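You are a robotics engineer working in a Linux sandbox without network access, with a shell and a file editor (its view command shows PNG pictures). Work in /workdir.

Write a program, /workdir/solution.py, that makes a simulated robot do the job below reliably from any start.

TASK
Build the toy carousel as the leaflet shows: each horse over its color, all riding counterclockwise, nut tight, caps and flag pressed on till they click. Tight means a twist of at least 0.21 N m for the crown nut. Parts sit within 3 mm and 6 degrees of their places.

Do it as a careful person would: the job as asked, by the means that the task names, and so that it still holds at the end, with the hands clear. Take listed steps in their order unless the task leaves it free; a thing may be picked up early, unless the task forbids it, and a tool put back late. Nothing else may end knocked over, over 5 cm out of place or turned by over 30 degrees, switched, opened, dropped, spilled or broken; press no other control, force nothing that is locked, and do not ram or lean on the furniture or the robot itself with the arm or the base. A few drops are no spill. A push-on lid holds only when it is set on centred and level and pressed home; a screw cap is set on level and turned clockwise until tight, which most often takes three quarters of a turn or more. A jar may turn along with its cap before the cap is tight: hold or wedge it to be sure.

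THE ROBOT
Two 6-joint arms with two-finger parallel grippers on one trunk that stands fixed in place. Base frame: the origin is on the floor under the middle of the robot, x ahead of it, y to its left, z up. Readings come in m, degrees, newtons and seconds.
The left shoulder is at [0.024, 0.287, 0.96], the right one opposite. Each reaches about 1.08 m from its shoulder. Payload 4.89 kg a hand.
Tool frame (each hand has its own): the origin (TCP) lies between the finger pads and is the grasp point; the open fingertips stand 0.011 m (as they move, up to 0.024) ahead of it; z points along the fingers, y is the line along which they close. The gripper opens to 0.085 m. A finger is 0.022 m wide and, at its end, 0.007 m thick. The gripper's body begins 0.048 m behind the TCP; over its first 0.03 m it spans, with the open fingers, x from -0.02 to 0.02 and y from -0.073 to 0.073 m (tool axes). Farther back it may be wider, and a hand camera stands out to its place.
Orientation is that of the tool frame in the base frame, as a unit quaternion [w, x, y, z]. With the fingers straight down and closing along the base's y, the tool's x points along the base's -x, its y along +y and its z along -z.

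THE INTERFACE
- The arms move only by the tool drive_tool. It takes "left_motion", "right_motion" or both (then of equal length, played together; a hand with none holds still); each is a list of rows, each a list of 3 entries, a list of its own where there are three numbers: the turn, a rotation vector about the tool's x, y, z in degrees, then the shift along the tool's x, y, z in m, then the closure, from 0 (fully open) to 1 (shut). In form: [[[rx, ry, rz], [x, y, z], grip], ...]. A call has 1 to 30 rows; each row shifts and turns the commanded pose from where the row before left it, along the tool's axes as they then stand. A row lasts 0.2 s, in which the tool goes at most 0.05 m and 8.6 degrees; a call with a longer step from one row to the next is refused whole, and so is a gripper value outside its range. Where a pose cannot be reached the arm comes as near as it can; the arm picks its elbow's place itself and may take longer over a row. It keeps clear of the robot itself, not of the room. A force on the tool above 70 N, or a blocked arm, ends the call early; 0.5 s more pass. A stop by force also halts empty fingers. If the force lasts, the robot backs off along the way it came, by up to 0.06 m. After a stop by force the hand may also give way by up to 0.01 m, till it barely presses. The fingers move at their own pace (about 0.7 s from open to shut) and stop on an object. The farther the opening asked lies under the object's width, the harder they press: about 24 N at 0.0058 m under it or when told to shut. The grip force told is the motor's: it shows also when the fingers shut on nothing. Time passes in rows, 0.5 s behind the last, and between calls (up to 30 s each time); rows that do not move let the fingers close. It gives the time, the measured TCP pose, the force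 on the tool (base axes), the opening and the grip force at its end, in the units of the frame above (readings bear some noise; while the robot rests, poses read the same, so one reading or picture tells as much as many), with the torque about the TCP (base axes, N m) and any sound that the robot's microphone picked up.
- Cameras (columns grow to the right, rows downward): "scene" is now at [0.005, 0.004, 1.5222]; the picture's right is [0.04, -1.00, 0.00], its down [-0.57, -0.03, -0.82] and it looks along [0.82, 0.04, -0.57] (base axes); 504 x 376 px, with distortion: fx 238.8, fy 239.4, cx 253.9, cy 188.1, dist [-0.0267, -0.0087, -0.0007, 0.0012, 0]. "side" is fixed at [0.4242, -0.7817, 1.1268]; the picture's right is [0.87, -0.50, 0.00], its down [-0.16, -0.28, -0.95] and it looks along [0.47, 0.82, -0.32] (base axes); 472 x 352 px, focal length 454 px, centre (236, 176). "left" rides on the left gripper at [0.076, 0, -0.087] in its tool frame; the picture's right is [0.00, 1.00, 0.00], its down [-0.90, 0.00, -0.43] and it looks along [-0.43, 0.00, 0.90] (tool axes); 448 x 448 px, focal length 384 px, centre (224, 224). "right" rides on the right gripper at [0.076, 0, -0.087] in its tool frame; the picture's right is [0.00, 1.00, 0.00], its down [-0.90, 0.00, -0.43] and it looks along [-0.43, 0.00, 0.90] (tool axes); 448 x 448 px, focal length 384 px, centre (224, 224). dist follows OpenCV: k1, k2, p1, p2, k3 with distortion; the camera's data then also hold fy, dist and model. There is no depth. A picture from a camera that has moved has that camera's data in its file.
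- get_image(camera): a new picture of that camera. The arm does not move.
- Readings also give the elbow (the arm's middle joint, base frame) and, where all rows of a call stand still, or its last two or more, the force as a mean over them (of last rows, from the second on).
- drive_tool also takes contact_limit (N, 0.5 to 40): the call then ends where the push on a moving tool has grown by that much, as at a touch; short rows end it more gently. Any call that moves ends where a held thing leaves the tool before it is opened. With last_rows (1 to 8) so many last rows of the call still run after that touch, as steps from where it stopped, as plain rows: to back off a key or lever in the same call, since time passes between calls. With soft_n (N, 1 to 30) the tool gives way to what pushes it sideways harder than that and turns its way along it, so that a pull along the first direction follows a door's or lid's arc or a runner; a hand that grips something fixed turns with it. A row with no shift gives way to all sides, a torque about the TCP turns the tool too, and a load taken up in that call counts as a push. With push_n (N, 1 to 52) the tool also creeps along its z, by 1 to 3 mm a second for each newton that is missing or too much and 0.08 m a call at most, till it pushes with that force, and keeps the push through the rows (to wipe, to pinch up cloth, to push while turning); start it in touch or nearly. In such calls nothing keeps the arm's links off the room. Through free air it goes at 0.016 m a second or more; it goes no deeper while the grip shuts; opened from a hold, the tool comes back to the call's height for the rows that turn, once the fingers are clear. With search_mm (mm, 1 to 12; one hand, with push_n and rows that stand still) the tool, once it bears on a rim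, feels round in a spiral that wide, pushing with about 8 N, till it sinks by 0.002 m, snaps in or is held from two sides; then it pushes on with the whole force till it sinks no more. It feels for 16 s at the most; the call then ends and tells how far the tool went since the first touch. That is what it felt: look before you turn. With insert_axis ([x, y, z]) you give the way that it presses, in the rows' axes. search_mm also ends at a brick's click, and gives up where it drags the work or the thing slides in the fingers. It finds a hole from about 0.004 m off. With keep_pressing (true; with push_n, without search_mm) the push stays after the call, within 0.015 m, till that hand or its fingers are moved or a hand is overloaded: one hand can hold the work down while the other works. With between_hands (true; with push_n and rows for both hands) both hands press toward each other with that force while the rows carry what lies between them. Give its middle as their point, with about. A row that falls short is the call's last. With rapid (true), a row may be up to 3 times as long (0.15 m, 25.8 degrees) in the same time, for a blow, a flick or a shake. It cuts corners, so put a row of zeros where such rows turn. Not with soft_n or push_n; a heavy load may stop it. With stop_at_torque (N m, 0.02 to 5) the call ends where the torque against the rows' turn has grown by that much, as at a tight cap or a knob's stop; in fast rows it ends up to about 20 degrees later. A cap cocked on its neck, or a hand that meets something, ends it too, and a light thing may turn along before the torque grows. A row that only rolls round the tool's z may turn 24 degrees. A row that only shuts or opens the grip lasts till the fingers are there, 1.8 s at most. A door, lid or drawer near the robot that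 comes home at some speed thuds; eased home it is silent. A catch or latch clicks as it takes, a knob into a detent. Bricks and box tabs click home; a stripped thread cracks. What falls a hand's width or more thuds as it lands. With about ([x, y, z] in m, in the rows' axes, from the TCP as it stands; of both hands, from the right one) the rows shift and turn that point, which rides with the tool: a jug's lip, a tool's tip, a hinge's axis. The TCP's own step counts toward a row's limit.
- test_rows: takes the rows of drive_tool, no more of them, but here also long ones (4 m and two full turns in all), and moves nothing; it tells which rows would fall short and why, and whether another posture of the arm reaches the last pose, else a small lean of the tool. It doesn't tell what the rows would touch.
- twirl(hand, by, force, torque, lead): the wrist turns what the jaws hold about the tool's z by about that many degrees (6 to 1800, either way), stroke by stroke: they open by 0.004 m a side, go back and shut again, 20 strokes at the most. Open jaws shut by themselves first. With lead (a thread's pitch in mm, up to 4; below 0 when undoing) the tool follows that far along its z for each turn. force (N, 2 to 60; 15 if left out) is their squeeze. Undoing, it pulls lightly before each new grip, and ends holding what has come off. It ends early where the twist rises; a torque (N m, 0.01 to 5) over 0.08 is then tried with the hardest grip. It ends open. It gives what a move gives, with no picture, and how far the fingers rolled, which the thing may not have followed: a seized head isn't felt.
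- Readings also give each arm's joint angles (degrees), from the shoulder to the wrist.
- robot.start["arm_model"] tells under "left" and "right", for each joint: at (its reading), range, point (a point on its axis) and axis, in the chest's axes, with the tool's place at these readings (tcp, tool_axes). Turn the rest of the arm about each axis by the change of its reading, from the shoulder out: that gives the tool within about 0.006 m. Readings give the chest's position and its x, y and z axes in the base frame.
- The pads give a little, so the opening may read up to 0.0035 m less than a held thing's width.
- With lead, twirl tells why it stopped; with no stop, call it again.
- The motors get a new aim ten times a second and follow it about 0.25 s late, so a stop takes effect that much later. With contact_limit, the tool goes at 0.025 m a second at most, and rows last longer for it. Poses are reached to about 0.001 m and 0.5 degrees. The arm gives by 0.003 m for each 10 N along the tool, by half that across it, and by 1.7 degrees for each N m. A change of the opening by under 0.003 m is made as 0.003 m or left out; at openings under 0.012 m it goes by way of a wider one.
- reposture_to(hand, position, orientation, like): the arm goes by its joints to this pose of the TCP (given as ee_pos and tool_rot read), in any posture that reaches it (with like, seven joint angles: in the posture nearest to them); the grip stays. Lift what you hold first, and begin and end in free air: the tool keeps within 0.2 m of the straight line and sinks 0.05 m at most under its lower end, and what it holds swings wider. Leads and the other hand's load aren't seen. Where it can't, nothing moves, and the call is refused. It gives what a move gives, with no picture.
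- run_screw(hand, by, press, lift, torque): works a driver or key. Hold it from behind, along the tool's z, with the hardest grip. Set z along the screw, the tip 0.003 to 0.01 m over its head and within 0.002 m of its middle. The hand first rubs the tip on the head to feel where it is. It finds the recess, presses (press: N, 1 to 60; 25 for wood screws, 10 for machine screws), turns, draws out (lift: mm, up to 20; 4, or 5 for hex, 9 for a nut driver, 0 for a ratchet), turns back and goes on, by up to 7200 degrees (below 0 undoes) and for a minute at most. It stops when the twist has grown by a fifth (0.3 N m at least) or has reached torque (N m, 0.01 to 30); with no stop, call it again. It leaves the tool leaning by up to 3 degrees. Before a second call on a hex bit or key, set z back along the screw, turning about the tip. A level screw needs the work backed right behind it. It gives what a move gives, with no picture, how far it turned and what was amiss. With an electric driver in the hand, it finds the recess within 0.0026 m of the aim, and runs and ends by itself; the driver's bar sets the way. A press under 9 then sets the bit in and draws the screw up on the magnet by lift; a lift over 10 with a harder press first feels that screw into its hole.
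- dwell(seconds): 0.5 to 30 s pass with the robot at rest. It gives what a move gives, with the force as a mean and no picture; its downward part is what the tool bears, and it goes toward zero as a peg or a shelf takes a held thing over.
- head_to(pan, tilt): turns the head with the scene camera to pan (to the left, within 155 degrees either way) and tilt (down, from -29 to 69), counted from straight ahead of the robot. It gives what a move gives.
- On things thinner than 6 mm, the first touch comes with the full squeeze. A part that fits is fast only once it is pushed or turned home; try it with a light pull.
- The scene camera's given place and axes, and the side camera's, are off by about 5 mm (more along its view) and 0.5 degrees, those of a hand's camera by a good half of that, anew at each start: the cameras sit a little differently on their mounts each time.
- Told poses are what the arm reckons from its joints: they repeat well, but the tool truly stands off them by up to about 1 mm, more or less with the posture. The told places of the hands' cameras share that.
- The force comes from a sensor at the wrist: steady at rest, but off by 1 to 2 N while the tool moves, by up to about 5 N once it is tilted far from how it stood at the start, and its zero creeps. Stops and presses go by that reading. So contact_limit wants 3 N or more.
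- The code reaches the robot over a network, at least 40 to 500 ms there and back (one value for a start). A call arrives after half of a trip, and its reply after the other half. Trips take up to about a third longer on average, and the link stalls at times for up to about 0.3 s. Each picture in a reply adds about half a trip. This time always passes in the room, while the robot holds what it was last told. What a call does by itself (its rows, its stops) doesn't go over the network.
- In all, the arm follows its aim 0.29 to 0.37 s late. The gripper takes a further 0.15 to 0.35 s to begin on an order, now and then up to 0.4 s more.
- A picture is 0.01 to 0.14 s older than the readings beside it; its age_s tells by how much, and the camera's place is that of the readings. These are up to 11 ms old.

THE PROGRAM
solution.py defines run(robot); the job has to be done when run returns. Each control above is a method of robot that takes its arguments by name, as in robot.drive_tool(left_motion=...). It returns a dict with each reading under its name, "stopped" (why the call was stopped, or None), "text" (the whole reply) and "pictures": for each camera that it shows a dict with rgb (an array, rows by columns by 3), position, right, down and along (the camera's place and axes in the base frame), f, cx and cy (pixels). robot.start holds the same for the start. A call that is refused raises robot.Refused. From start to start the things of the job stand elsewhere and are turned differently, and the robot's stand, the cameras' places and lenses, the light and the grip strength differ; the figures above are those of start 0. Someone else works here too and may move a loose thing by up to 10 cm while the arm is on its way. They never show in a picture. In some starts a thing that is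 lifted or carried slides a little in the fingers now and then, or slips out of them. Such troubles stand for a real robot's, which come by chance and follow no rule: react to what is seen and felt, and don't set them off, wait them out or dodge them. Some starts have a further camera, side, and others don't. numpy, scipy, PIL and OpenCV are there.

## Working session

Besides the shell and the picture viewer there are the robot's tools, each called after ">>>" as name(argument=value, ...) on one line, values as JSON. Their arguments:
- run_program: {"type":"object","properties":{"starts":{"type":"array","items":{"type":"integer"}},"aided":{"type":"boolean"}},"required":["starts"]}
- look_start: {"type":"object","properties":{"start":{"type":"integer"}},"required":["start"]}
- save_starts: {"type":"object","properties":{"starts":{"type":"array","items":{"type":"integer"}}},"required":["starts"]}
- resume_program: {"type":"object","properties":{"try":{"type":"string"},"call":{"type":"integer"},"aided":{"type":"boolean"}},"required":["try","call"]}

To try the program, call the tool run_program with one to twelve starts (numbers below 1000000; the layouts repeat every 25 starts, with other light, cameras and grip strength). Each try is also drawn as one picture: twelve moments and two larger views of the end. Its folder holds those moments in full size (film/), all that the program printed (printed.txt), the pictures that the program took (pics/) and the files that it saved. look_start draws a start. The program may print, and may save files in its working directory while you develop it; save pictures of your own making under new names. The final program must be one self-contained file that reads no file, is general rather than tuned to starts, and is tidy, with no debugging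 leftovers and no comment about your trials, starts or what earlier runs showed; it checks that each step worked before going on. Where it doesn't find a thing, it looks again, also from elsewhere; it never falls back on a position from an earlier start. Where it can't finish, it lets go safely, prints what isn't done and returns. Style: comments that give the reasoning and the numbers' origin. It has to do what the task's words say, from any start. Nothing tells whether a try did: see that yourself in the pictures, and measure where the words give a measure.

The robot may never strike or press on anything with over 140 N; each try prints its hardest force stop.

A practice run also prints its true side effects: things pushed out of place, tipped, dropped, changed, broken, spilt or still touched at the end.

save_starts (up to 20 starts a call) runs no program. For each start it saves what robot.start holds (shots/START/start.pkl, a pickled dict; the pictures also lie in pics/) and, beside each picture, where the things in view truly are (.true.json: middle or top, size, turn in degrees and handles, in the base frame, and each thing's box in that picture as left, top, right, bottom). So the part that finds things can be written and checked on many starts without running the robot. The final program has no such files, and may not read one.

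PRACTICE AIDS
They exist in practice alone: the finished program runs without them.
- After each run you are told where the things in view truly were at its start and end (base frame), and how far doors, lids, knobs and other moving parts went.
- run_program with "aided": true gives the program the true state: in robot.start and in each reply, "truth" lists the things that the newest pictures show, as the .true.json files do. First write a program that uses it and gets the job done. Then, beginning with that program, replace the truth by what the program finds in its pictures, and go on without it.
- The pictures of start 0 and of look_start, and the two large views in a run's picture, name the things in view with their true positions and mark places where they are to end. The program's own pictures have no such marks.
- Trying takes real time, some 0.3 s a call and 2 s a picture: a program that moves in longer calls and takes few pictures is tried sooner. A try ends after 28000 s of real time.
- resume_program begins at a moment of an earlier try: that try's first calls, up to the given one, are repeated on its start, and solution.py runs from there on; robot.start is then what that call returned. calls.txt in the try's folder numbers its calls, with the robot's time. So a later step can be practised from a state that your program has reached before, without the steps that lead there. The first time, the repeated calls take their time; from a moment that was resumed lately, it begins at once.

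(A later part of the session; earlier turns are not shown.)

```bash
cd /workdir/runs; grep -v "  found" 012_start27/dev.txt | sed 's/ E\[[^]]*\] t[0-9]*//g; s/xy-seat \[[^]]*\]//' | cut -c1-190 | head -90
```

```text
  20.1 adjust right [-0.1 -0.1  0. ] [-1.7  0.4  2.1] [847.3  44.6 739.8]  y0
  68.0 adjust left [ 0.1 -0.2  0.1] [-0.2  1.9  1.4] [847.1  44.2 739.9]  y0
  79.6 PLAN column None left cost 1.3  tilt 23/23 0.2s
  85.1   look#21 l c45 0.3s deck s1.00 h0.99 n296 d[ 0.1  0.1 -0.1] l0.0 y0 ; column s0.98 h1.00 n290 d[ 0.4 -0.2  0. ] l0.0
  92.2   picked w36.0
  96.1   look#22 l c50 0.3s *column s0.90 h0.94 n309 d[-0.9  0.   0.4] l0.4 ; deck s1.00 h0.48 n194 d[-0.4 -0.   0.1] l0.0 y0
  98.2   look#23 l c52 0.4s *column s0.90 h0.94 n311 d[ 0. -0.  0.] l0.4 ; deck s1.00 h0.53 n202 d[ 0.3  0.  -0. ] l0.0 y0
 102.8     down4 free h 168.0 xy-entry [ 0.  -0.8]  F [ 0.8  0.6 -0.4]
 115.2     down10 touch h 64.9 xy-entry [-0.  -0.5]  F [ 6.1 -1.4 -1.9]
 119.6     wiggle h 64.9 F [ 6.4 -0.9 -1.1]
 123.1     down10 touch h 57.8 xy-entry [-0.1 -0.2]  F [ 4.3  0.9 -1.5]
 127.5     wiggle h 57.8 F [ 6.5 -1.2  0.2]
 137.1     down12 free h 0.1 xy-entry [-0.8  0.8]  F [ 7.  -1.5  2.7]
 140.5   look#24 l c66 0.4s deck s1.00 h0.56 n189 d[-1.3  0.8  0.3] l0.0 y-0 ; column s0.98 h1.00 n313 d[-1.5  1.   0.1] l0.0
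 140.5 PLAN pole blue right cost 1.0  tilt 15/15 0.9s
 154.2   look#25 r c70 0.3s deck s0.97 h0.10 n41 d[0. 0. 0.] l0.0 y-0 ; pole s0.96 h0.98 n92 d[ 0.5 -0.2  0.1] l0.4
 160.7   picked w8.0
 163.4   look#26 r c75 0.6s *pole@blue s0.68 h0.95 n103 d[-3.  -0.3 -0.3] l2.1 ; deck s1.00 h0.26 n83 d[ 0.2  1.1 -0.7] l0.0 y-1
 165.9   look#27 r c77 0.5s *pole@blue s0.59 h0.95 n106 d[-0.2  0.2 -1.3] l0.6 ; deck s0.98 h0.25 n79 d[ 0.  -0.1  0.5] l0.0 y-0
 171.8     down4 touch h 2.2 xy-entry [0.3 0.1]  F [-0.1  0.5  1.4]
 174.8   look#28 r c82 0.3s deck s0.99 h0.27 n85 d[ 0.  -0.1 -0.1] l0.0 y-1 ; pole@blue s0.86 h1.00 n100 d[-0.8 -0.5 -0.1] l1.3
 174.8 PLAN pole yellow right cost 3.3  tilt 23/23 0.6s
 179.9   look#29 r c85 0.3s pole s0.95 h1.00 n98 d[ 1.7 -0.2  0.2] l0.4 ; rack s0.94 h0.67 n122 d[ 1.3 -0.2  0. ] l0.0
 186.4   picked w8.0
 191.9   look#30 r c90 0.3s *pole@yellow s0.98 h0.95 n104 d[-1.6  0.   0.7] l1.5 ; deck s1.00 h0.24 n75 d[-0.   0.   0.2] l0.0 y-0
 194.1   look#31 r c92 0.2s *pole@yellow s0.92 h0.97 n85 d[-0.3  0.1 -0.5] l0.5 ; deck s0.98 h0.21 n62 d[ 0.2  0.2 -0.1] l0.0 y-0
 199.8     down4 touch h 0.6 xy-entry [0.1 0.4]  F [-0.4  0.2  1.8]
 202.8   look#32 r c97 0.3s deck s1.00 h0.20 n61 d[-0.3 -0.1 -0.1] l0.0 y-0 ; pole@yellow s0.99 h1.00 n79 d[-0.8  0.2 -0.1] l0.7
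 202.8 PLAN pole pink right cost 0.2  tilt 0/0 0.5s
 208.6   look#33 r c100 0.2s pole s0.97 h1.00 n77 d[-0.1 -0.   0. ] l0.3
 215.2   picked w8.0
 219.3   look#34 r c105 0.5s *pole@pink s0.68 h0.96 n110 d[-1.1 -0.4  2.8] l1.3 ; deck s0.97 h0.74 n181 d[ 0.2 -0.2  0.3] l0.0 y-0
 221.6   look#35 r c107 0.4s *pole@pink s0.60 h0.97 n111 d[ 0.2 -0.4 -0.2] l0.4 ; deck s0.98 h0.67 n156 d[0.2 0.1 0. ] l0.0 y-0
 227.8     down4 free h -2.5 xy-entry [ 0.5 -0.1]  F [-0.2  0.3  3.2]
 230.8   look#36 r c112 0.3s deck s1.00 h0.72 n180 d[-0.3 -0.1 -0. ] l0.0 y-0 ; pole@pink s0.94 h1.00 n83 d[0.1 0.2 0. ] l0.5
 230.8 PLAN pole green right cost 0.7  tilt 8/8 0.3s
 235.1   look#37 r c115 0.2s pole s0.99 h0.98 n80 d[-0.1  0.1  0.1] l0.1
 241.4   picked w8.0
 246.2   look#38 r c120 0.3s *pole@green s0.88 h0.88 n103 d[-1.   0.1 -0.1] l0.4 ; deck s1.00 h0.40 n115 d[-0.5 -0.1 -0.1] l0.0 y-0
 248.3   look#39 r c122 0.4s *pole@green s0.82 h0.94 n97 d[-0.6 -0.4 -0. ] l0.4 ; deck s1.00 h0.35 n98 d[ 0.1  0.3 -0.2] l0.0 y-0 ; canopy s0.38 h0.76 n31 d[0. 0. 0.] l0.0
 254.2     down4 touch h 0.4 xy-entry [ 0.7 -0.1]  F [0.2 0.6 0.9]
 257.1   look#40 r c127 0.3s deck s0.99 h0.36 n102 d[-0.1 -0.3  0.2] l0.0 y-0 ; pole@green s0.95 h0.98 n91 d[-0.2 -0.7  0.2] l0.6
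 257.1 PLAN pole white right cost 0.3  tilt 0/0 0.1s
 264.1   look#41 r c131 0.2s pole s0.99 h0.99 n79 d[-0.1  0.2  0.1] l0.3
 270.2   picked w8.0
 273.5   look#42 r c136 0.4s *pole@white s0.73 h0.95 n105 d[-1.2 -0.3  3.8] l1.5 ; deck s1.00 h0.80 n195 d[ 0.5  0.1 -0.1] l0.0 y-0
 275.7   look#43 r c138 0.3s *pole@white s0.72 h0.96 n109 d[ 0.4 -0.6 -0.2] l1.0 ; deck s1.00 h0.78 n184 d[-0.1 -0.  -0.1] l0.0 y-0
 281.9     down4 free h -2.7 xy-entry [ 0.7 -0.2]  F [-0.4  0.3  0.5]
 284.7   look#44 r c143 0.3s deck s1.00 h0.78 n186 d[0.1 0.2 0.2] l0.0 y-0 ; pole@white s0.96 h0.98 n81 d[0.7 0.5 0.3] l0.7
 284.7 PLAN yellow horse yellow left cost 6.6  tilt 22/23 0.4s
 300.1   look#45 l c148 0.3s yellow horse s0.98 h1.00 n202 d[ 0. -1.  0.] l0.0 y0
 306.5   picked w16.0
 311.8   look#46 l c153 0.4s *yellow horse s0.97 h0.99 n132 d[ 1.1 -0.2 -1.3] l0.1 y0 ; deck s1.00 h0.36 n96 d[-0.3 -0.8  0.1] l0.0 y-0 ; pole@yellow s1.00 h1.00 n38 d[-0.2 -1.1  0. ] l0.3
 314.2   look#47 l c155 0.4s *yellow horse s0.97 h0.95 n123 d[-0.1  0.  -0. ] l0.1 y-0 ; deck s1.00 h0.37 n96 d[0.1 0.2 0. ] l0.0 y-0 ; pole@yellow s0.86 h1.00 n20 d[-0.   0.3 -0.1] l0.4
 318.9     down4 free h 46.6 xy-entry [-0.4  0.1]  F [1.7 0.6 0.9]
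 325.1     down10 free h 0.4 xy-entry [ 1.  -0.7]  F [1.1 1.  4. ]
 328.0   look#48 l c161 0.4s deck s1.00 h0.35 n88 d[-0.2 -0.3 -0.2] l0.0 y-0 ; yellow horse s0.97 h1.00 n107 d[-0.3 -0.5 -0.2] l0.0 y-0
 328.0 PLAN pink horse pink right cost 3.3  tilt 0/0 0.5s
 339.6   look#49 r c165 0.2s pink horse s0.99 h1.00 n360 d[ 0.8 -1.4  0. ] l0.0 y0
 345.8   picked w16.0
 350.2   look#50 r c170 0.5s *pink horse s0.92 h0.89 n253 d[ 2.1  0.7 -1.1] l1.2 y0 ; deck s1.00 h0.55 n121 d[0.7 0.6 0.3] l0.0 y-0 ; pole@pink s0.00 h0.67 n2 d[0.4 0.6 0.3] l0.5
 352.7   look#51 r c172 0.5s *pink horse s0.92 h0.89 n244 d[ 0.2 -0.  -0.1] l0.4 y-0 ; deck s1.00 h0.44 n94 d[ 0.1  0.3 -0.1] l0.0 y-0 ; pole@pink s0.00 h0.33 n1 d[ 0.2  0.3 -0.1] l0.5
 357.4     down4 free h 46.1 xy-entry [-0.   0.2]  F [-0.5 -0.1  0.3]
 363.6     down10 free h 0.7 xy-entry [-1.2  0.1]  F [-1.5 -0.5  8.7]
 367.1   look#52 r c178 0.4s deck s0.99 h0.41 n83 d[-0.2 -0.1  0.2] l0.0 y-0 ; pink horse s0.97 h1.00 n259 d[1.2 0.9 0.2] l0.0 y-0
 367.1 PLAN green horse green right cost 4.2  tilt 7/8 0.3s
 374.7   look#53 r c182 0.2s green horse s0.99 h1.00 n233 d[-0.3 -0.2  0. ] l0.0 y-0
 381.1   picked w16.0
 386.8   look#54 r c187 0.5s *green horse s0.98 h0.98 n187 d[ 0.2 -0.1 -0.8] l0.4 y0 ; deck s0.99 h0.50 n107 d[-0.4  0.2 -0.2] l0.0 y-0 ; pole@green s0.89 h1.00 n32 d[-0.4  0.2 -0.2] l0.9
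 389.0   look#55 r c189 0.5s *green horse s0.98 h0.98 n173 d[-0.1 -0.   0. ] l0.3 y-0 ; deck s1.00 h0.44 n89 d[-0.  -0.2  0.2] l0.0 y-0 ; pole@green s0.78 h1.00 n17 d[ 0.2 -0.4  0.2] l1.3
 393.7     down4 free h 45.8 xy-entry [0.3 0.4]  F [-0.1  0.2  0.4]
 399.9     down10 free h 0.1 xy-entry [0.3 2.7]  F [-0.3 -0.2  5.3]
 403.4   look#56 r c195 0.4s deck s0.99 h0.44 n84 d[-0.   0.  -0.4] l0.0 y-0 ; green horse s0.96 h1.00 n153 d[ 0.2  1.2 -0.8] l0.0 y-0
 403.4 PLAN white horse white right cost 4.2  tilt 0/0 0.4s
 411.4   look#57 r c199 0.3s white horse s0.92 h1.00 n355 d[-0.  0.  0.] l0.0 y-0
 417.6   picked w16.0
 423.6   look#58 r c204 0.6s *white horse s0.97 h0.90 n251 d[ 0.8  0.1 -1. ] l0.6 y-0 ; deck s1.00 h0.57 n104 d[ 0.5 -0.6  0.1] l0.0 y-0 ; pole@white s0.08 h0.62 n5 d[ 0.5 -0.6  0.1] l0.7
 426.1   look#59 r c206 0.7s *white horse s0.96 h0.90 n244 d[ 0.2 -0.  -0.1] l0.2 y-0 ; deck s1.00 h0.48 n79 d[ 0.3 -0.1 -0.1] l0.0 y-0 ; pole@white s0.00 h0.00 n0 d[ 0.3 -0.2 -0.1] l0.7 ; c
 431.0     down4 free h 47.0 xy-entry [0.4 0.6]  F [-0.3 -0.1  0.3]
 437.4     down10 free h 0.9 xy-entry [-1.8 -0.3]  F [-0.7  0.3  5.2]
 440.8   look#60 r c212 0.4s deck s0.98 h0.47 n78 d[-0.1  0.3  0.2] l0.0 y-0 ; white horse s0.90 h1.00 n268 d[-0.5 -1.1  0.7] l0.0 y-0
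 440.8 PRINT Trouble: no way was found to bring a horse to its place
 440.8 PRINT Trouble: no way was found to bring a horse to its place
 440.8 PRINT Trouble: no way was found to bring a horse to its place
 440.8 PRINT Trouble: no way was found to bring a horse to its place
 440.8 PRINT Trouble: no way was found to bring a horse to its place
 440.8 PRINT Trouble: no way was found to bring a horse to its place
 440.8 PRINT Trouble: no way was found to bring a horse to its place
 440.8 PRINT Trouble: no way was found to bring a horse to its place
 440.8 PRINT Giving up: no way was found to bring a horse to its place
```

```bash
cd /workdir; wc -l src/*.py dev/hook.py; cat src/a_geom.py src/b_shapes.py
```

```text
   105 src/a_geom.py
   289 src/b_shapes.py
   192 src/c_arm.py
   354 src/d_sight.py
   260 src/e_plan.py
   281 src/f_look.py
   452 src/g_job.py
    72 dev/hook.py
  2005 total
from functools import cached_property

import cv2
import numpy as np
from scipy.ndimage import gaussian_filter1d
from scipy.spatial.transform import Rotation

MM = 1e-3
UP = np.array([0.0, 0.0, 1.0])


# ---------------------------------------------------------------------------------------
# Poses are 4 x 4 matrices (or stacks of them), lengths metres, angles degrees.
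# ---------------------------------------------------------------------------------------

def pose(turn=(0, 0, 0), place=(0, 0, 0)):
    """A pose from a rotation vector (or a stack of them) and a position."""
    turn, place = np.broadcast_arrays(np.asarray(turn, float), np.asarray(place, float))
    T = np.zeros(turn.shape[:-1] + (4, 4))
    R = Rotation.from_rotvec(np.radians(turn).reshape(-1, 3)).as_matrix()
    T[..., :3, :3] = R.reshape(turn.shape + (3,))
    T[..., :3, 3] = place
    T[..., 3, 3] = 1
    return T


def shift(x=0.0, y=0.0, z=0.0):
    return pose(place=(x, y, z))


def spin(angle):
    return pose(np.multiply.outer(angle, UP))


def pitch(angle):
    return pose(np.multiply.outer(angle, (0, 1, 0)))


def moved(T, by):
    """The pose T, shifted in the base frame."""
    T = T.copy()
    T[..., :3, 3] += by
    return T


def inv(T):
    return np.linalg.inv(T)


def put(T, points):
    """Points (n x 3) of a body, where the pose (or each of the poses) T puts them."""
    return points @ np.swapaxes(T[..., :3, :3], -1, -2) + T[..., None, :3, 3]


def turn_of(T):
    return Rotation.from_matrix(T[..., :3, :3]).as_rotvec(degrees=True)


def norm(v):
    return np.linalg.norm(v, axis=-1)


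def unit(v):
    return v / np.maximum(norm(v)[..., None], 1e-12)


def wrap(angle):
    return (angle + 180) % 360 - 180


def bearing(v):
    return np.degrees(np.arctan2(v[..., 1], v[..., 0]))


def lean(T):
    """The angle between a body's z axis and the vertical."""
    return np.degrees(np.arccos(np.clip(T[..., 2, 2], -1, 1)))


def stood_up(T):
    """The nearest pose to T whose z axis is vertical."""
    axis = unit(np.cross(T[:3, 2], UP)) if T[2, 2] > -0.9999 else T[:3, 0]
    return pose(axis * lean(T), T[:3, 3]) @ moved(T, -T[:3, 3])


def grid(low, high, step):
    return np.stack(np.meshgrid(*(np.arange(a, b, step) for a, b in zip(low, high))), -1)


def chain(a, b, radius, count):
    """Balls (x, y, z, radius) in a row from a to b."""
    return np.c_[np.linspace(a, b, count), np.full(count, radius)]


# The tool with its fingers straight down, closing along the base's y.
DOWN = pitch(180)


def tool_at(place, heading=0.0, tilt=0.0):
    """The tool at a place; its fingers swing by tilt from straight down toward heading."""
    return moved(spin(heading) @ pitch(-np.asarray(tilt)) @ DOWN, place)


class Trouble(Exception):
    """A step did not work; the caller looks again and tries anew."""


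# ---------------------------------------------------------------------------------------
# The kit. All figures here are millimetres, measured on the parts with the hand cameras.
# A part's frame has its origin under the middle of its bore and z up along the bore.
# ---------------------------------------------------------------------------------------

class Turned:
    """A solid of revolution. Each (r, z, colour) starts a stretch of its outline, which
    runs outward along the bottom, up the side and inward along the top."""

    def __init__(self, outline, at=(0, 0, 0)):
        self.rz = np.array([p[:2] for p in outline], float) * MM
        self.colours = [p[2] for p in outline[:-1]]
        self.at = np.array(at, float) * MM

    def hits(self, eye, rays):
        """For each ray from eye: how far it goes to each stretch (inf where it misses)."""
        eye = eye - self.at
        (r0, z0), (dr, dz) = self.rz[:-1].T, np.diff(self.rz, axis=0).T
        flat, climb = rays[:, :2], rays[:, 2:]
        a, b, c = (flat ** 2).sum(1)[:, None], (flat @ eye[:2])[:, None], eye[:2] @ eye[:2]
        # On a cone's face, dz * radius equals u + v * distance: a quadratic.
        u, v = r0 * dz + dr * (eye[2] - z0), dr * climb
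        root = dz ** 2 * (b * b - a * c) + a * u * u - 2 * b * u * v + c * v * v
        far = np.full(root.shape, np.inf)
        with np.errstate(all='ignore'):
            for sign in (1, -1):
                t = (u * v - dz ** 2 * b + sign * dz * np.sqrt(root)) / (dz ** 2 * a - v * v)
                r, z = np.sqrt(a * t * t + 2 * b * t + c) - r0, eye[2] + t * climb - z0
                along = (r * dr + z * dz) / (dr ** 2 + dz ** 2)
                on = (t > 0) & (along >= 0) & (along <= 1) & (abs(r * dz - z * dr) < 1e-9)
                far = np.where(on & (t < far), t, far)
        return far

    def edges(self, eye, spacing):
        """Points on the lines that may show as edges from eye, with their directions."""
        eye = eye - self.at
        step = np.diff(self.rz, axis=0)
        out = unit(step[:, ::-1] * (1, -1))
        reach, toward = norm(eye[:2]), np.arctan2(eye[1], eye[0])
        points, directions = [], []
        for i, (r, z) in enumerate(self.rz):
            if r == 0:
                continue
            count = int(np.clip(2 * np.pi * r / spacing, 12, 120))
            a = np.arange(count) * 2 * np.pi / count
            sides = [k for k in (i - 1, i) if 0 <= k < len(step)]
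            faces = [out[k, 0] * (reach * np.cos(a - toward) - r) + out[k, 1] * (eye[2] - z) > 0
                     for k in sides]
            plain = len(sides) == 2 and self.colours[i - 1] == self.colours[i]
            a = a[faces[0] ^ faces[1] if plain else faces[0] | faces[-1]]
            points.append(np.c_[r * np.cos(a), r * np.sin(a), z + 0 * a])
            directions.append(np.c_[-np.sin(a), np.cos(a), 0 * a])
        for (r, z), (dr, dz), (nr, nz) in zip(self.rz, step, out):
            cosine = (r * nr - nz * (eye[2] - z)) / (nr * reach) if nr > 0.01 else 2
            if abs(cosine) < 1:
                count = int(np.hypot(dr, dz) / spacing) + 1
                s = (np.arange(count)[:, None] + 0.5) / count
                for a in (toward + np.arccos(cosine), toward - np.arccos(cosine)):
                    way = np.array([dr * np.cos(a), dr * np.sin(a), dz])
                    points.append((r * np.cos(a), r * np.sin(a), z) + s * way)
                    directions.append(unit(way) + 0 * s)
        return np.vstack(points) + self.at, np.vstack(directions)

    def corners(self):
        a = np.radians(np.arange(0, 360, 22.5))
        return np.vstack([np.c_[r * np.cos(a), r * np.sin(a), z + 0 * a]
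                          for r, z in self.rz if r > 0]) + self.at


class Plate:
    """An outline in x and z, drawn out between two values of y."""

    def __init__(self, outline, y, colour):
        self.xz = np.array(outline, float) * MM
        self.y = np.array(y, float) * MM
        self.colours = [colour]

    def hits(self, eye, rays):
        start, step = self.xz - eye[::2], np.roll(self.xz, -1, 0) - self.xz
        x, y, z = rays.T[:, :, None]
        with np.errstate(all='ignore'):
            # Seen along y, a ray crosses the outline at t. Between the two faces it is
            # inside after an odd number of crossings (counted from its far end).
            across = x * step[:, 1] - z * step[:, 0]
            t = (start[:, 0] * step[:, 1] - start[:, 1] * step[:, 0]) / across
            along = (start[:, 0] * z - start[:, 1] * x) / across
            first, last = np.sort((self.y - eye[1]) / y, axis=1).T[:, :, None]
            first = np.maximum(first, 0)
            crossed = (along >= 0) & (along < 1) & (t > first)
            far = np.where(crossed, t, np.inf).min(1, keepdims=True)
            far = np.where(crossed.sum(1, keepdims=True) % 2, first, far)
        return np.where(far < last, far, np.inf)

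    def edges(self, eye, spacing):
        front, back = self.corners().reshape(2, -1, 3)
        starts = np.vstack([front, back, front])
        steps = np.vstack([np.roll(front, -1, 0), np.roll(back, -1, 0), back]) - starts
        counts = (norm(steps) / spacing).astype(int) + 1
        line = np.repeat(np.arange(len(steps)), counts)
        s = np.concatenate([(np.arange(n) + 0.5) / n for n in counts])
        return starts[line] + s[:, None] * steps[line], unit(steps)[line]

    def corners(self):
        return np.vstack([np.insert(self.xz, 1, y, axis=1) for y in self.y])


def box(x, y, z, colour):
    return Plate([(x[0], z[0]), (x[1], z[0]), (x[1], z[1]), (x[0], z[1])], y, colour)


class Shape:
    """Solids for the cameras, and balls that cover them for keeping clear. The heart is the
    height of the patch of colour that it is found by, if that isn't at its middle."""

    def __init__(self, solids, balls=None, is_round=False, heart=None):
        self.solids, self.is_round = solids, is_round
        self.balls = None if balls is None else np.vstack(balls) * MM
        self.corners = np.vstack([s.corners() for s in solids])
        self.middle = (self.corners.min(0) + self.corners.max(0)) / 2
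        self.heart = self.middle if heart is None else heart * MM * UP
        self.radius = norm(self.corners - self.middle).max() * 1.03
        self.height = self.corners[:, 2].max()
        self.colours = [c for s in solids for c in s.colours]


def ring_of_balls(r, z, radius, count):
    a = np.arange(count) * 2 * np.pi / count
    return np.c_[r * np.cos(a), r * np.sin(a), z + 0 * a, radius + 0 * a]


# The discs in their order round the deck, counterclockwise from the deck's -y.
COLOURS = ('pink', 'blue', 'yellow', 'green', 'white')
SEATS = {c: spin(72 * k - 90) @ shift(72 * MM) for k, c in enumerate(COLOURS)}
RACK_HOLES = [shift(48 * MM * k, 0, 5 * MM) for k in range(-2, 3)]
DECK_TOP = 30 * MM
ROD_OUTLINE = [(3.75, 189, 'gold'), (2.9, 189, 'gold'), (2.9, 204, 'gold'), (2.1, 206, 'gold'),
               (0, 206, None)]

# The leaflet's steps in their order. For each kind of part: the height of its seat, how far
# above the seat it first meets its pin or hole, and how far above it may stop when it is
# only set on (caps and flag are then pressed home, the nut is screwed down).
STEPS = {
    'column': (30, 176, 2.5),
    'pole': (10, 20, 2.5),
    'horse': (44, 54.5, 2.5),
    'cap': (109.5, 9, 4.5),
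    'canopy': (124, 71, 2.5),
    'nut': (179.4, 26.6, 10.5),
    'flag': (192, 14, 7),
}


def seat_of(kind, disc):
    """A part's place in the deck's frame, over a disc or (None) on the rod. A quarter turn
    from the outward direction makes a horse ride counterclockwise."""
    return shift(z=STEPS[kind][0] * MM) @ (SEATS[disc] @ spin(90) if disc else shift())


DECK = Shape(
    [Turned([(105.6, 0, 'red'), (105.6, 8, 'red'), (103.6, 10, 'red'), (100, 10, 'wood'),
             (100, 28.3, 'wood'), (98.2, 30, 'wood'), (3.75, 30, 'gold'), *ROD_OUTLINE])]
    + [Turned([(18.9, 0, c), (4.05, 0, 'dark'), (0, 0, None)], SEATS[c][:3, 3] / MM + 30.2 * UP)
       for c in COLOURS],
    [ring_of_balls(90, 16, 16, 24)], is_round=True, heart=28)
ROD_END = Shape([Turned([(3.75, 165, 'gold'), *ROD_OUTLINE])], is_round=True)
RACK = Shape(
    [box((-115, 115), (-22, 22), (0, 23.8), 'wood')]
    + [Turned([(4.85, 0, 'dark'), (0, 0, None)], (48 * k, 0, 23.9)) for k in range(-2, 3)],
    [chain((-104, y, 12), (104, y, 12), 12, 15) for y in (-11, 11)])
COLUMN = Shape(
    [Turned([(0, 0, 'dark'), (4.4, 0, 'cream'), (18.3, 0, 'cream'), (19.1, 0.8, 'cream'),
             (19.1, 7.5, 'red'), (19.1, 16, 'cream'), (19.1, 47.6, 'red'), (19.1, 56, 'cream'),
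             (19.1, 87.7, 'red'), (19.1, 96.3, 'cream'), (19.1, 104.2, 'cream'),
             (18.3, 105, 'cream'), (4.4, 105, 'dark'), (0, 105, None)])],
    [chain((0, 0, 19), (0, 0, 86), 19, 6)], is_round=True)
POLE = Shape(
    [Turned([(0, 0, 'gold'), (3.8, 0, 'gold'), (3.8, 41, 'gold'), (7.15, 41, 'gold'),
             (7.15, 53.2, 'gold'), (3.8, 53.2, 'gold'), (3.8, 104.4, 'gold'),
             (2.5, 108.5, 'gold'), (0, 108.5, None)])],
    [chain((0, 0, 4), (0, 0, 105), 4, 18), chain((0, 0, 45), (0, 0, 49), 7.2, 2)],
    is_round=True)
CAP = Shape(
    [Turned([(0, 0, 'dark'), (4, 0, 'red'), (8.6, 0, 'red'), (8.85, 12, 'red'),
             (8.35, 13.8, 'red'), (6.4, 15.7, 'red'), (3.75, 16.5, 'red'), (0, 16.5, None)])],
    [[(0, 0, 8.3, 8.9)]], is_round=True)
CANOPY = Shape(
    [Turned([(104.4, 0, 'stripes'), (104.4, 13.4, 'stripes'), (60, 25.6, 'stripes'),
             (14.85, 41.4, 'blue'), (14.85, 55.4, 'blue'), (4.4, 55.4, 'dark'), (0, 55.4, None)])],
    [ring_of_balls(97, 8, 8, 40), ring_of_balls(60, 14, 12, 16), [(0, 0, 41, 15)]],
    is_round=True, heart=50)
NUT = Shape(
    [Turned([(0, 0, 'dark'), (4.05, 0, 'gold'), (10, 0, 'gold'), (10, 2.5, 'gold'),
             (13.5, 2.5, 'gold'), (13.5, 12.6, 'gold'), (4.05, 12.6, 'dark'), (0, 12.6, None)])],
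    [ring_of_balls(7.5, 6.3, 6.3, 8)], is_round=True)
FLAG = Shape(
    [Turned([(0, 0, 'dark'), (3.1, 0, 'blue'), (9.5, 0, 'blue'), (9.5, 12.7, 'blue'),
             (8.3, 14.8, 'blue'), (5.3, 16.6, 'blue'), (1.05, 16.6, 'gold'),
             (1.05, 43.3, 'gold'), (0, 43.3, None)]),
     Plate([(0.5, 27.3), (25.8, 34.8), (0.5, 41.7)], (-0.4, 0.4), 'gold')],
    [[(0, 0, 8.5, 9.5)], chain((0, 0, 20), (0, 0, 42), 2, 7), chain((4, 0, 31), (24, 0, 35), 2, 5),
     chain((4, 0, 39), (18, 0, 36), 2, 4)], heart=9)


def horse_shape(colour):
    """The horse looks along its x axis."""
    body = [(-28.6, 0), (-20.2, 0), (-16.9, 12), (-10.9, 20), (11.3, 20), (16.3, 11.8), (18.5, 0),
            (26.8, 0), (24.8, 15.3), (26.7, 32.3), (24.5, 43.3), (26.4, 45.2), (34.8, 42.5),
            (37.1, 46.3), (37.5, 48.8), (25.1, 59.6), (22.2, 65.3), (19.2, 59.3), (13.1, 53.1),
            (8.4, 39.3), (-17.9, 39.3), (-20.7, 38.4), (-26.2, 32.4), (-24.4, 15.7)]
    tail = [(-24.1, 35.6), (-31, 36.1), (-33.7, 34.3), (-36.5, 26.4), (-33.8, 15), (-29.7, 28.5)]
    mane = [(8.6, 41.3), (6.8, 43.4), (10, 54.2), (15.2, 60.8), (19.6, 60.7), (12.8, 53.4)]
    return Shape(
        [Plate(body, (-7.85, 7.85), colour), Plate(tail, (-3.45, 3.45), 'brown'),
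         Plate(mane, (-3.45, 3.45), 'brown'), box((-9.9, 8.1), (-8, 8), (26.5, 38.8), 'gold'),
         Turned([(4.7, 0, 'dark'), (0, 0, None)], (0, 0, 39.4))],
        [chain((-28, 0, 30), (20, 0, 32), 8, 7), chain((16, 0, 48), (22, 0, 57), 8, 2),
         [(31, 0, 49, 8)], chain((-23, 0, 8), (-19, 0, 19), 8, 2),
         chain((22, 0, 8), (19, 0, 19), 8, 2)])


class Part:
    """One thing on the table, with what is known of it."""

    def __init__(self, kind, shape, colour, name=None):
        self.kind, self.shape, self.colour, self.name = kind, shape, colour, name or kind
        self.pose = None        # where it was last seen
        self.lost = True        # it isn't there, or hasn't been seen yet
        self.fallen = False     # it may lie in any way
        self.on = None          # the rack or the deck, if that carries it
        self.disc = None        # the colour that it stands over, or is on its way to
        self.fast = False       # it has clicked, or is tight

    def middle(self):
        return put(self.pose, self.shape.middle[None])[0]

    def posts(self, T=None):
        """Upright cylinders (x, y, top, radius), standing on the table, that cover it."""
        T = self.pose if T is None else T
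        if self.shape.is_round and lean(T) < 8:
            rz = self.shape.solids[0].rz
            rz = np.vstack([np.linspace(a, b, 2 + int(min(abs(b - a)) / (2 * MM)))
                            for a, b in zip(rz, rz[1:])])
            rz = np.unique(rz, axis=0)
            rz = rz[(rz[:, None] <= rz).all(2).sum(1) == 1]
            return np.c_[put(T, rz[:, 1:] * UP), rz[:, 0]]
        balls = self.shape.balls
        return np.c_[put(T, balls[:, :3]) + balls[:, 3:] * UP, balls[:, 3]]


def make_kit():
    """All parts, the big ones first: once found, they aren't mistaken for smaller ones."""
    return ([Part('deck', DECK, 'wood'), Part('canopy', CANOPY, 'blue'), Part('rack', RACK, 'wood'),
             Part('column', COLUMN, 'cream')]
            + [Part('horse', horse_shape(c), c, c + ' horse') for c in COLOURS]
            + [Part('pole', POLE, 'gold') for _ in COLOURS]
            + [Part('flag', FLAG, 'blue'), Part('nut', NUT, 'gold')]
            + [Part('cap', CAP, 'red') for _ in COLOURS])


def trace(start, rays, bodies):
    """The colour that each ray meets first on the bodies, given as (shape, pose), and how far
    it goes till then."""
    colour, distance = np.full(len(rays), '', 'U8'), np.full(len(rays), np.inf)
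    for shape, T in bodies:
        eye, local = (start - T[:3, 3]) @ T[:3, :3], rays @ T[:3, :3]
        to_middle = shape.middle - eye
        near = np.flatnonzero(to_middle @ to_middle - (local @ to_middle) ** 2 < shape.radius ** 2)
        if len(near):
            far = np.hstack([solid.hits(eye, local[near]) for solid in shape.solids])
            nearer = far.min(1) < distance[near]
            near, far = near[nearer], far[nearer]
            distance[near], colour[near] = far.min(1), np.array(shape.colours)[far.argmin(1)]
    return colour, distance


def clearance(centres, radii, posts):
    """The least gap between a set of balls (... x n x 3) and the posts. As the posts reach
    down to the table, what is clear in one pose is also clear anywhere straight above it."""
    gap = np.full(centres.shape[:-1], 0.1)
    for x, y, top, radius in posts:
        above = centres[..., 2] - top
        near = above < radii + 0.03
        aside = np.hypot(centres[..., 0][near] - x, centres[..., 1][near] - y) - radius
        above = above[near]
        away = np.where(above > 0, np.hypot(np.maximum(aside, 0), above), aside)
        gap[near] = np.minimum(gap[near], away)
    return (gap - radii).min(-1)
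```

```bash
cd /workdir; cat src/c_arm.py
```

```text
# ---------------------------------------------------------------------------------------
# The arms.
# ---------------------------------------------------------------------------------------

WIDE_OPEN = 85 * MM
ROW_SHIFT, ROW_TURN = 0.045, 8.0    # a little under what one row of drive_tool may do
CAMERA_PLACE, CAMERA_AXIS = np.array([76, 0, -87]) * MM, np.array([-0.43, 0, 0.903])
GIVE = np.array([0.15, 0.15, 0.3]) * MM     # for each newton, along the tool's axes


def fingertip(opening):
    """How far the tips stand ahead of the TCP: the pads swing on links 57.2 mm long, and
    the tips go from 11 mm (open) to 24 mm (shut)."""
    return np.sqrt((57.2 * MM) ** 2 - (opening / 2 - 4.7 * MM) ** 2) - 33 * MM + max(
        0.0, opening - 34 * MM) * 0.02 - 0.2 * MM


def hand_balls(opening):
    """Balls that cover fingers, links, body and camera (tool frame; measured in pictures
    that one hand took of the other). The pads are 22 x 37.5 x 7.5 mm."""
    h, t = opening / 2 / MM, fingertip(opening) / MM
    heel, knuckle = (h + 20, t - 49), (52 + min(h, 20) * 0.35, -62 - h * 0.6)
    finger = np.vstack(
        [chain((x, h + 3.75, t - 3.75), (x, h + 3.75, t - 34), 3.75, 5) for x in (-7.5, 0, 7.5)]
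        + [chain((0, h + 7, t - 13), (0, h + 7, t - 33), 7, 3)]
        + [chain((x, h + 12, t - 40), (x, *heel), 7.5, 2) for x in (-6, 6)]
        + [chain((x, *heel), (x, *knuckle), 8, 4)[1:] for x in (-6, 6)]
        + [chain((x, h + 8, t - 44), (x, 12.7, -77), 6.5, 5) for x in (-13, 13)]
        + [[(0, 10, -66, 18), (0, 24, -82, 21)]])
    body = [chain((0, 0, -110), (0, 0, -260), 40, 6),
            [(-38, 0, -102, 23), (81, 0, -100, 21), (55, 0, -114, 16)]]
    return np.vstack([finger, finger * (1, -1, 1, 1), *body]) * MM


def finger_shape(opening):
    """What the fingers hide from their own camera, a little oversize except at the pads."""
    h, t = opening / 2 / MM, fingertip(opening) / MM
    solids = []
    for s in (-1, 1):
        solids.append(box((-11, 11), sorted((s * h, s * (h + 9))), (t - 39, t + 0.5), 'finger'))
        for x, inner, outer, front, back in (
                (9, h + 5, h + 16, t - 5, t - 36), (14, h + 4, h + 30, t - 33, t - 60),
                (21, h + 0.5, h + 16, t - 36, t - 60), (21, min(h, 6), 76, -48, -70)):
            solids.append(box((-x, x), sorted((s * inner, s * outer)), (back, front), 'finger'))
    return Shape(solids)


class Arm:
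    """One arm: its kinematics, and its motions as lists of tool poses."""

    def __init__(self, robot, name):
        self.robot, self.name, self.reading = robot, name, robot.start
        self.side = 1 if name == 'right' else -1
        model = robot.start['arm_model'][name]
        joint, axis = np.array(model['point']), np.array(model['axis'])
        self.base = joint[0] + robot.start['chest position']
        self.limits = np.delete(model['range'], 2, axis=0)
        link = np.diff(np.vstack([joint, model['tcp']]), axis=0)
        self.upper, self.fore = norm(np.cross(link[2:4], axis[1]))
        self.offset = abs((joint[5] - joint[0]) @ axis[1])
        self.wrist = abs(link[5] @ axis[5])
        self.hand = norm(np.cross(link[5] + link[6], axis[5]))
        self.aim = self.measured()    # rows count from the commanded pose, so it is kept here
        self.opening = min(self.read('gripper_width'), WIDE_OPEN)
        self.load = None              # the part in the fingers,
        self.grasp = None             # its pose in the tool frame,
        self.width = None             # and the opening that it keeps them at
        self.origin = None            # where that part was taken, and from what
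        self.clicks = 0
        self.eye = Eye()

    def read(self, what):
        return np.array(self.reading[f'{self.name}_{what}'])

    def measured(self):
        turn = Rotation.from_quat(np.roll(self.read('tool_rot'), -1))
        return pose(turn.as_rotvec(degrees=True), self.read('ee_pos'))

    def joints(self, T):
        """The six joint angles for tool poses, elbow up; the elbow's is nan out of reach."""
        x, z = T[..., :3, 0], T[..., :3, 2]
        wrist = T[..., :3, 3] - self.hand * z - self.base
        with np.errstate(invalid='ignore'):
            swing = (np.arctan2(wrist[..., 1], wrist[..., 0])
                     - self.side * np.arcsin(self.offset / norm(wrist[..., :2])))
            ahead = np.stack([np.cos(swing), np.sin(swing), 0 * swing], -1)
            across = np.cross(UP, ahead)
            link = unit(np.cross(z, across))
            end = wrist - self.wrist * link
            u, v = (end * ahead).sum(-1), end[..., 2]
            elbow = np.arccos((u * u + v * v - self.upper ** 2 - self.fore ** 2)
                              / (2 * self.upper * self.fore))
        shoulder = np.arctan2(u, v) - np.arctan2(self.fore * np.sin(elbow),
                                                 self.upper + self.fore * np.cos(elbow))
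        nod = shoulder + elbow + np.arctan2(link[..., 2], (link * ahead).sum(-1))
        sway = np.pi / 2 - self.side * np.arcsin(np.clip((z * across).sum(-1), -1, 1))
        roll = np.arctan2((np.cross(x, link) * z).sum(-1), -(link * x).sum(-1))
        return np.degrees(np.stack(
            [self.side * swing, shoulder, elbow, nod, sway, self.side * roll], -1))

    def posture(self, joints):
        """The tool poses for joint angles, and the middles of balls along the outer arm."""
        swing, shoulder, elbow, nod, sway, roll = np.moveaxis(np.radians(joints), -1, 0)[..., None]
        ahead = np.cos(swing) * (1, 0, 0) + np.sin(swing) * (0, self.side, 0)
        across = np.cross(UP, ahead)
        fore = np.sin(shoulder + elbow) * ahead + np.cos(shoulder + elbow) * UP
        end = self.base + self.upper * (np.sin(shoulder) * ahead + np.cos(shoulder) * UP)
        end = end + self.fore * fore
        link = np.cos(nod - shoulder - elbow) * ahead + np.sin(nod - shoulder - elbow) * UP
        z = np.sin(sway) * np.cross(across, link) + self.side * np.cos(sway) * across
        x = -np.cos(roll) * link - self.side * np.sin(roll) * np.cross(z, link)
        knee = end + self.side * self.offset * across
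        wrist = knee + self.wrist * link
        T = pose(place=wrist + self.hand * z)
        T[..., :3, :3] = np.stack([x, np.cross(z, x), z], -1)
        return T, np.stack([end - 0.16 * fore, end - 0.08 * fore, end, (end + knee) / 2, knee,
                            (knee + wrist) / 2, wrist], -2)

    def reaches(self, joints):
        """Within the ranges, the elbow not straight, the wrist away from its singular pose."""
        inside = (joints > self.limits[:, 0] + 4) & (joints < self.limits[:, 1] - 4)
        return inside.all(-1) & (joints[..., 2] > 9) & (abs(joints[..., 4] - 90) < 65)

    def note(self, reading):
        self.reading = reading
        sounds = ' '.join(line for line in reading['text'].split('\n') if 'heard' in line)
        self.clicks += 'snap' in sounds or 'click' in sounds
        return reading['stopped']

    def holds(self):
        return (self.read('gripper_width') > self.width - 4 * MM
                and 'left the tool' not in (self.reading['stopped'] or ''))

    def play(self, poses=(), rest=2, touch=None):
        """Drive through the poses, then rest: the arm follows about 0.35 s late. With touch
        (N) it stops at a contact of that force, and tells whether it did."""
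        closure = float(np.clip(1 - self.opening / WIDE_OPEN, 0, 1))
        poses = [self.aim, *poses]
        poses = np.array(poses + [poses[-1]] * rest)
        steps = inv(poses[:-1]) @ poses[1:]
        rows = [[turn.tolist(), step[:3, 3].tolist(), closure]
                for turn, step in zip(turn_of(steps), steps)]
        for chunk in np.array_split(np.arange(len(rows)), -(-len(rows) // 30)):
            stop = self.note(self.robot.drive_tool(
                **{self.name + '_motion': [rows[i] for i in chunk]},
                **({'contact_limit': touch} if touch else {})))
            self.aim = poses[chunk[-1] + 1]
            if self.load and not self.holds():
                stop = f'the {self.load.name} slipped out of the fingers'
            elif stop and 'as much as was asked' in stop:
                # The commanded pose stays on its line, as far along as the tool got.
                ahead = self.read('ee_pos') - poses[:, :3, 3]
                row, way = norm(ahead).argmin(), unit(ahead[0] - ahead[-1])
                self.aim = moved(poses[row], way * (ahead[row] @ way))
                return True
            if stop or 'out of reach' in self.reading['text']:
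                self.aim = self.measured()
                raise Trouble(stop or 'a pose was out of reach')
        return False

    def nudge(self, by, step=ROW_SHIFT, touch=None):
        return self.play(self.line(moved(self.aim, by), step), touch=touch)

    def line(self, goal, step=ROW_SHIFT, start=None):
        """Poses on the straight way to goal."""
        start = self.aim if start is None else start
        turn, way = turn_of(inv(start) @ goal), goal[:3, 3] - start[:3, 3]
        count = int(max(norm(way) / step, norm(turn) / ROW_TURN)) + 1
        s = np.arange(1, count + 1)[:, None] / count
        return list(moved(start @ pose(s * turn), s * way))

    def sweep(self, first, last):
        """Joint angles on the straight way between two postures, a row apart. Going by the
        joints keeps the way within reach and never winds the wrist past its stops."""
        T = self.posture(np.linspace(first, last, 21))[0]
        steps = inv(T[:-1]) @ T[1:]
        pace = max(norm(steps[:, :3, 3]).max() / ROW_SHIFT, norm(turn_of(steps)).max() / ROW_TURN)
        return np.linspace(first, last, int(20 * pace) + 2)[1:]

    def through(self, postures, start):
        """Poses that lead from start through the postures."""
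        poses = [start]
        for joints in postures:
            poses += self.line(self.posture(joints)[0], start=poses[-1])
        return poses[1:]

    def set_opening(self, opening):
        """A row that only moves the fingers lasts till they are there."""
        self.opening = opening
        self.play(rest=1)
```

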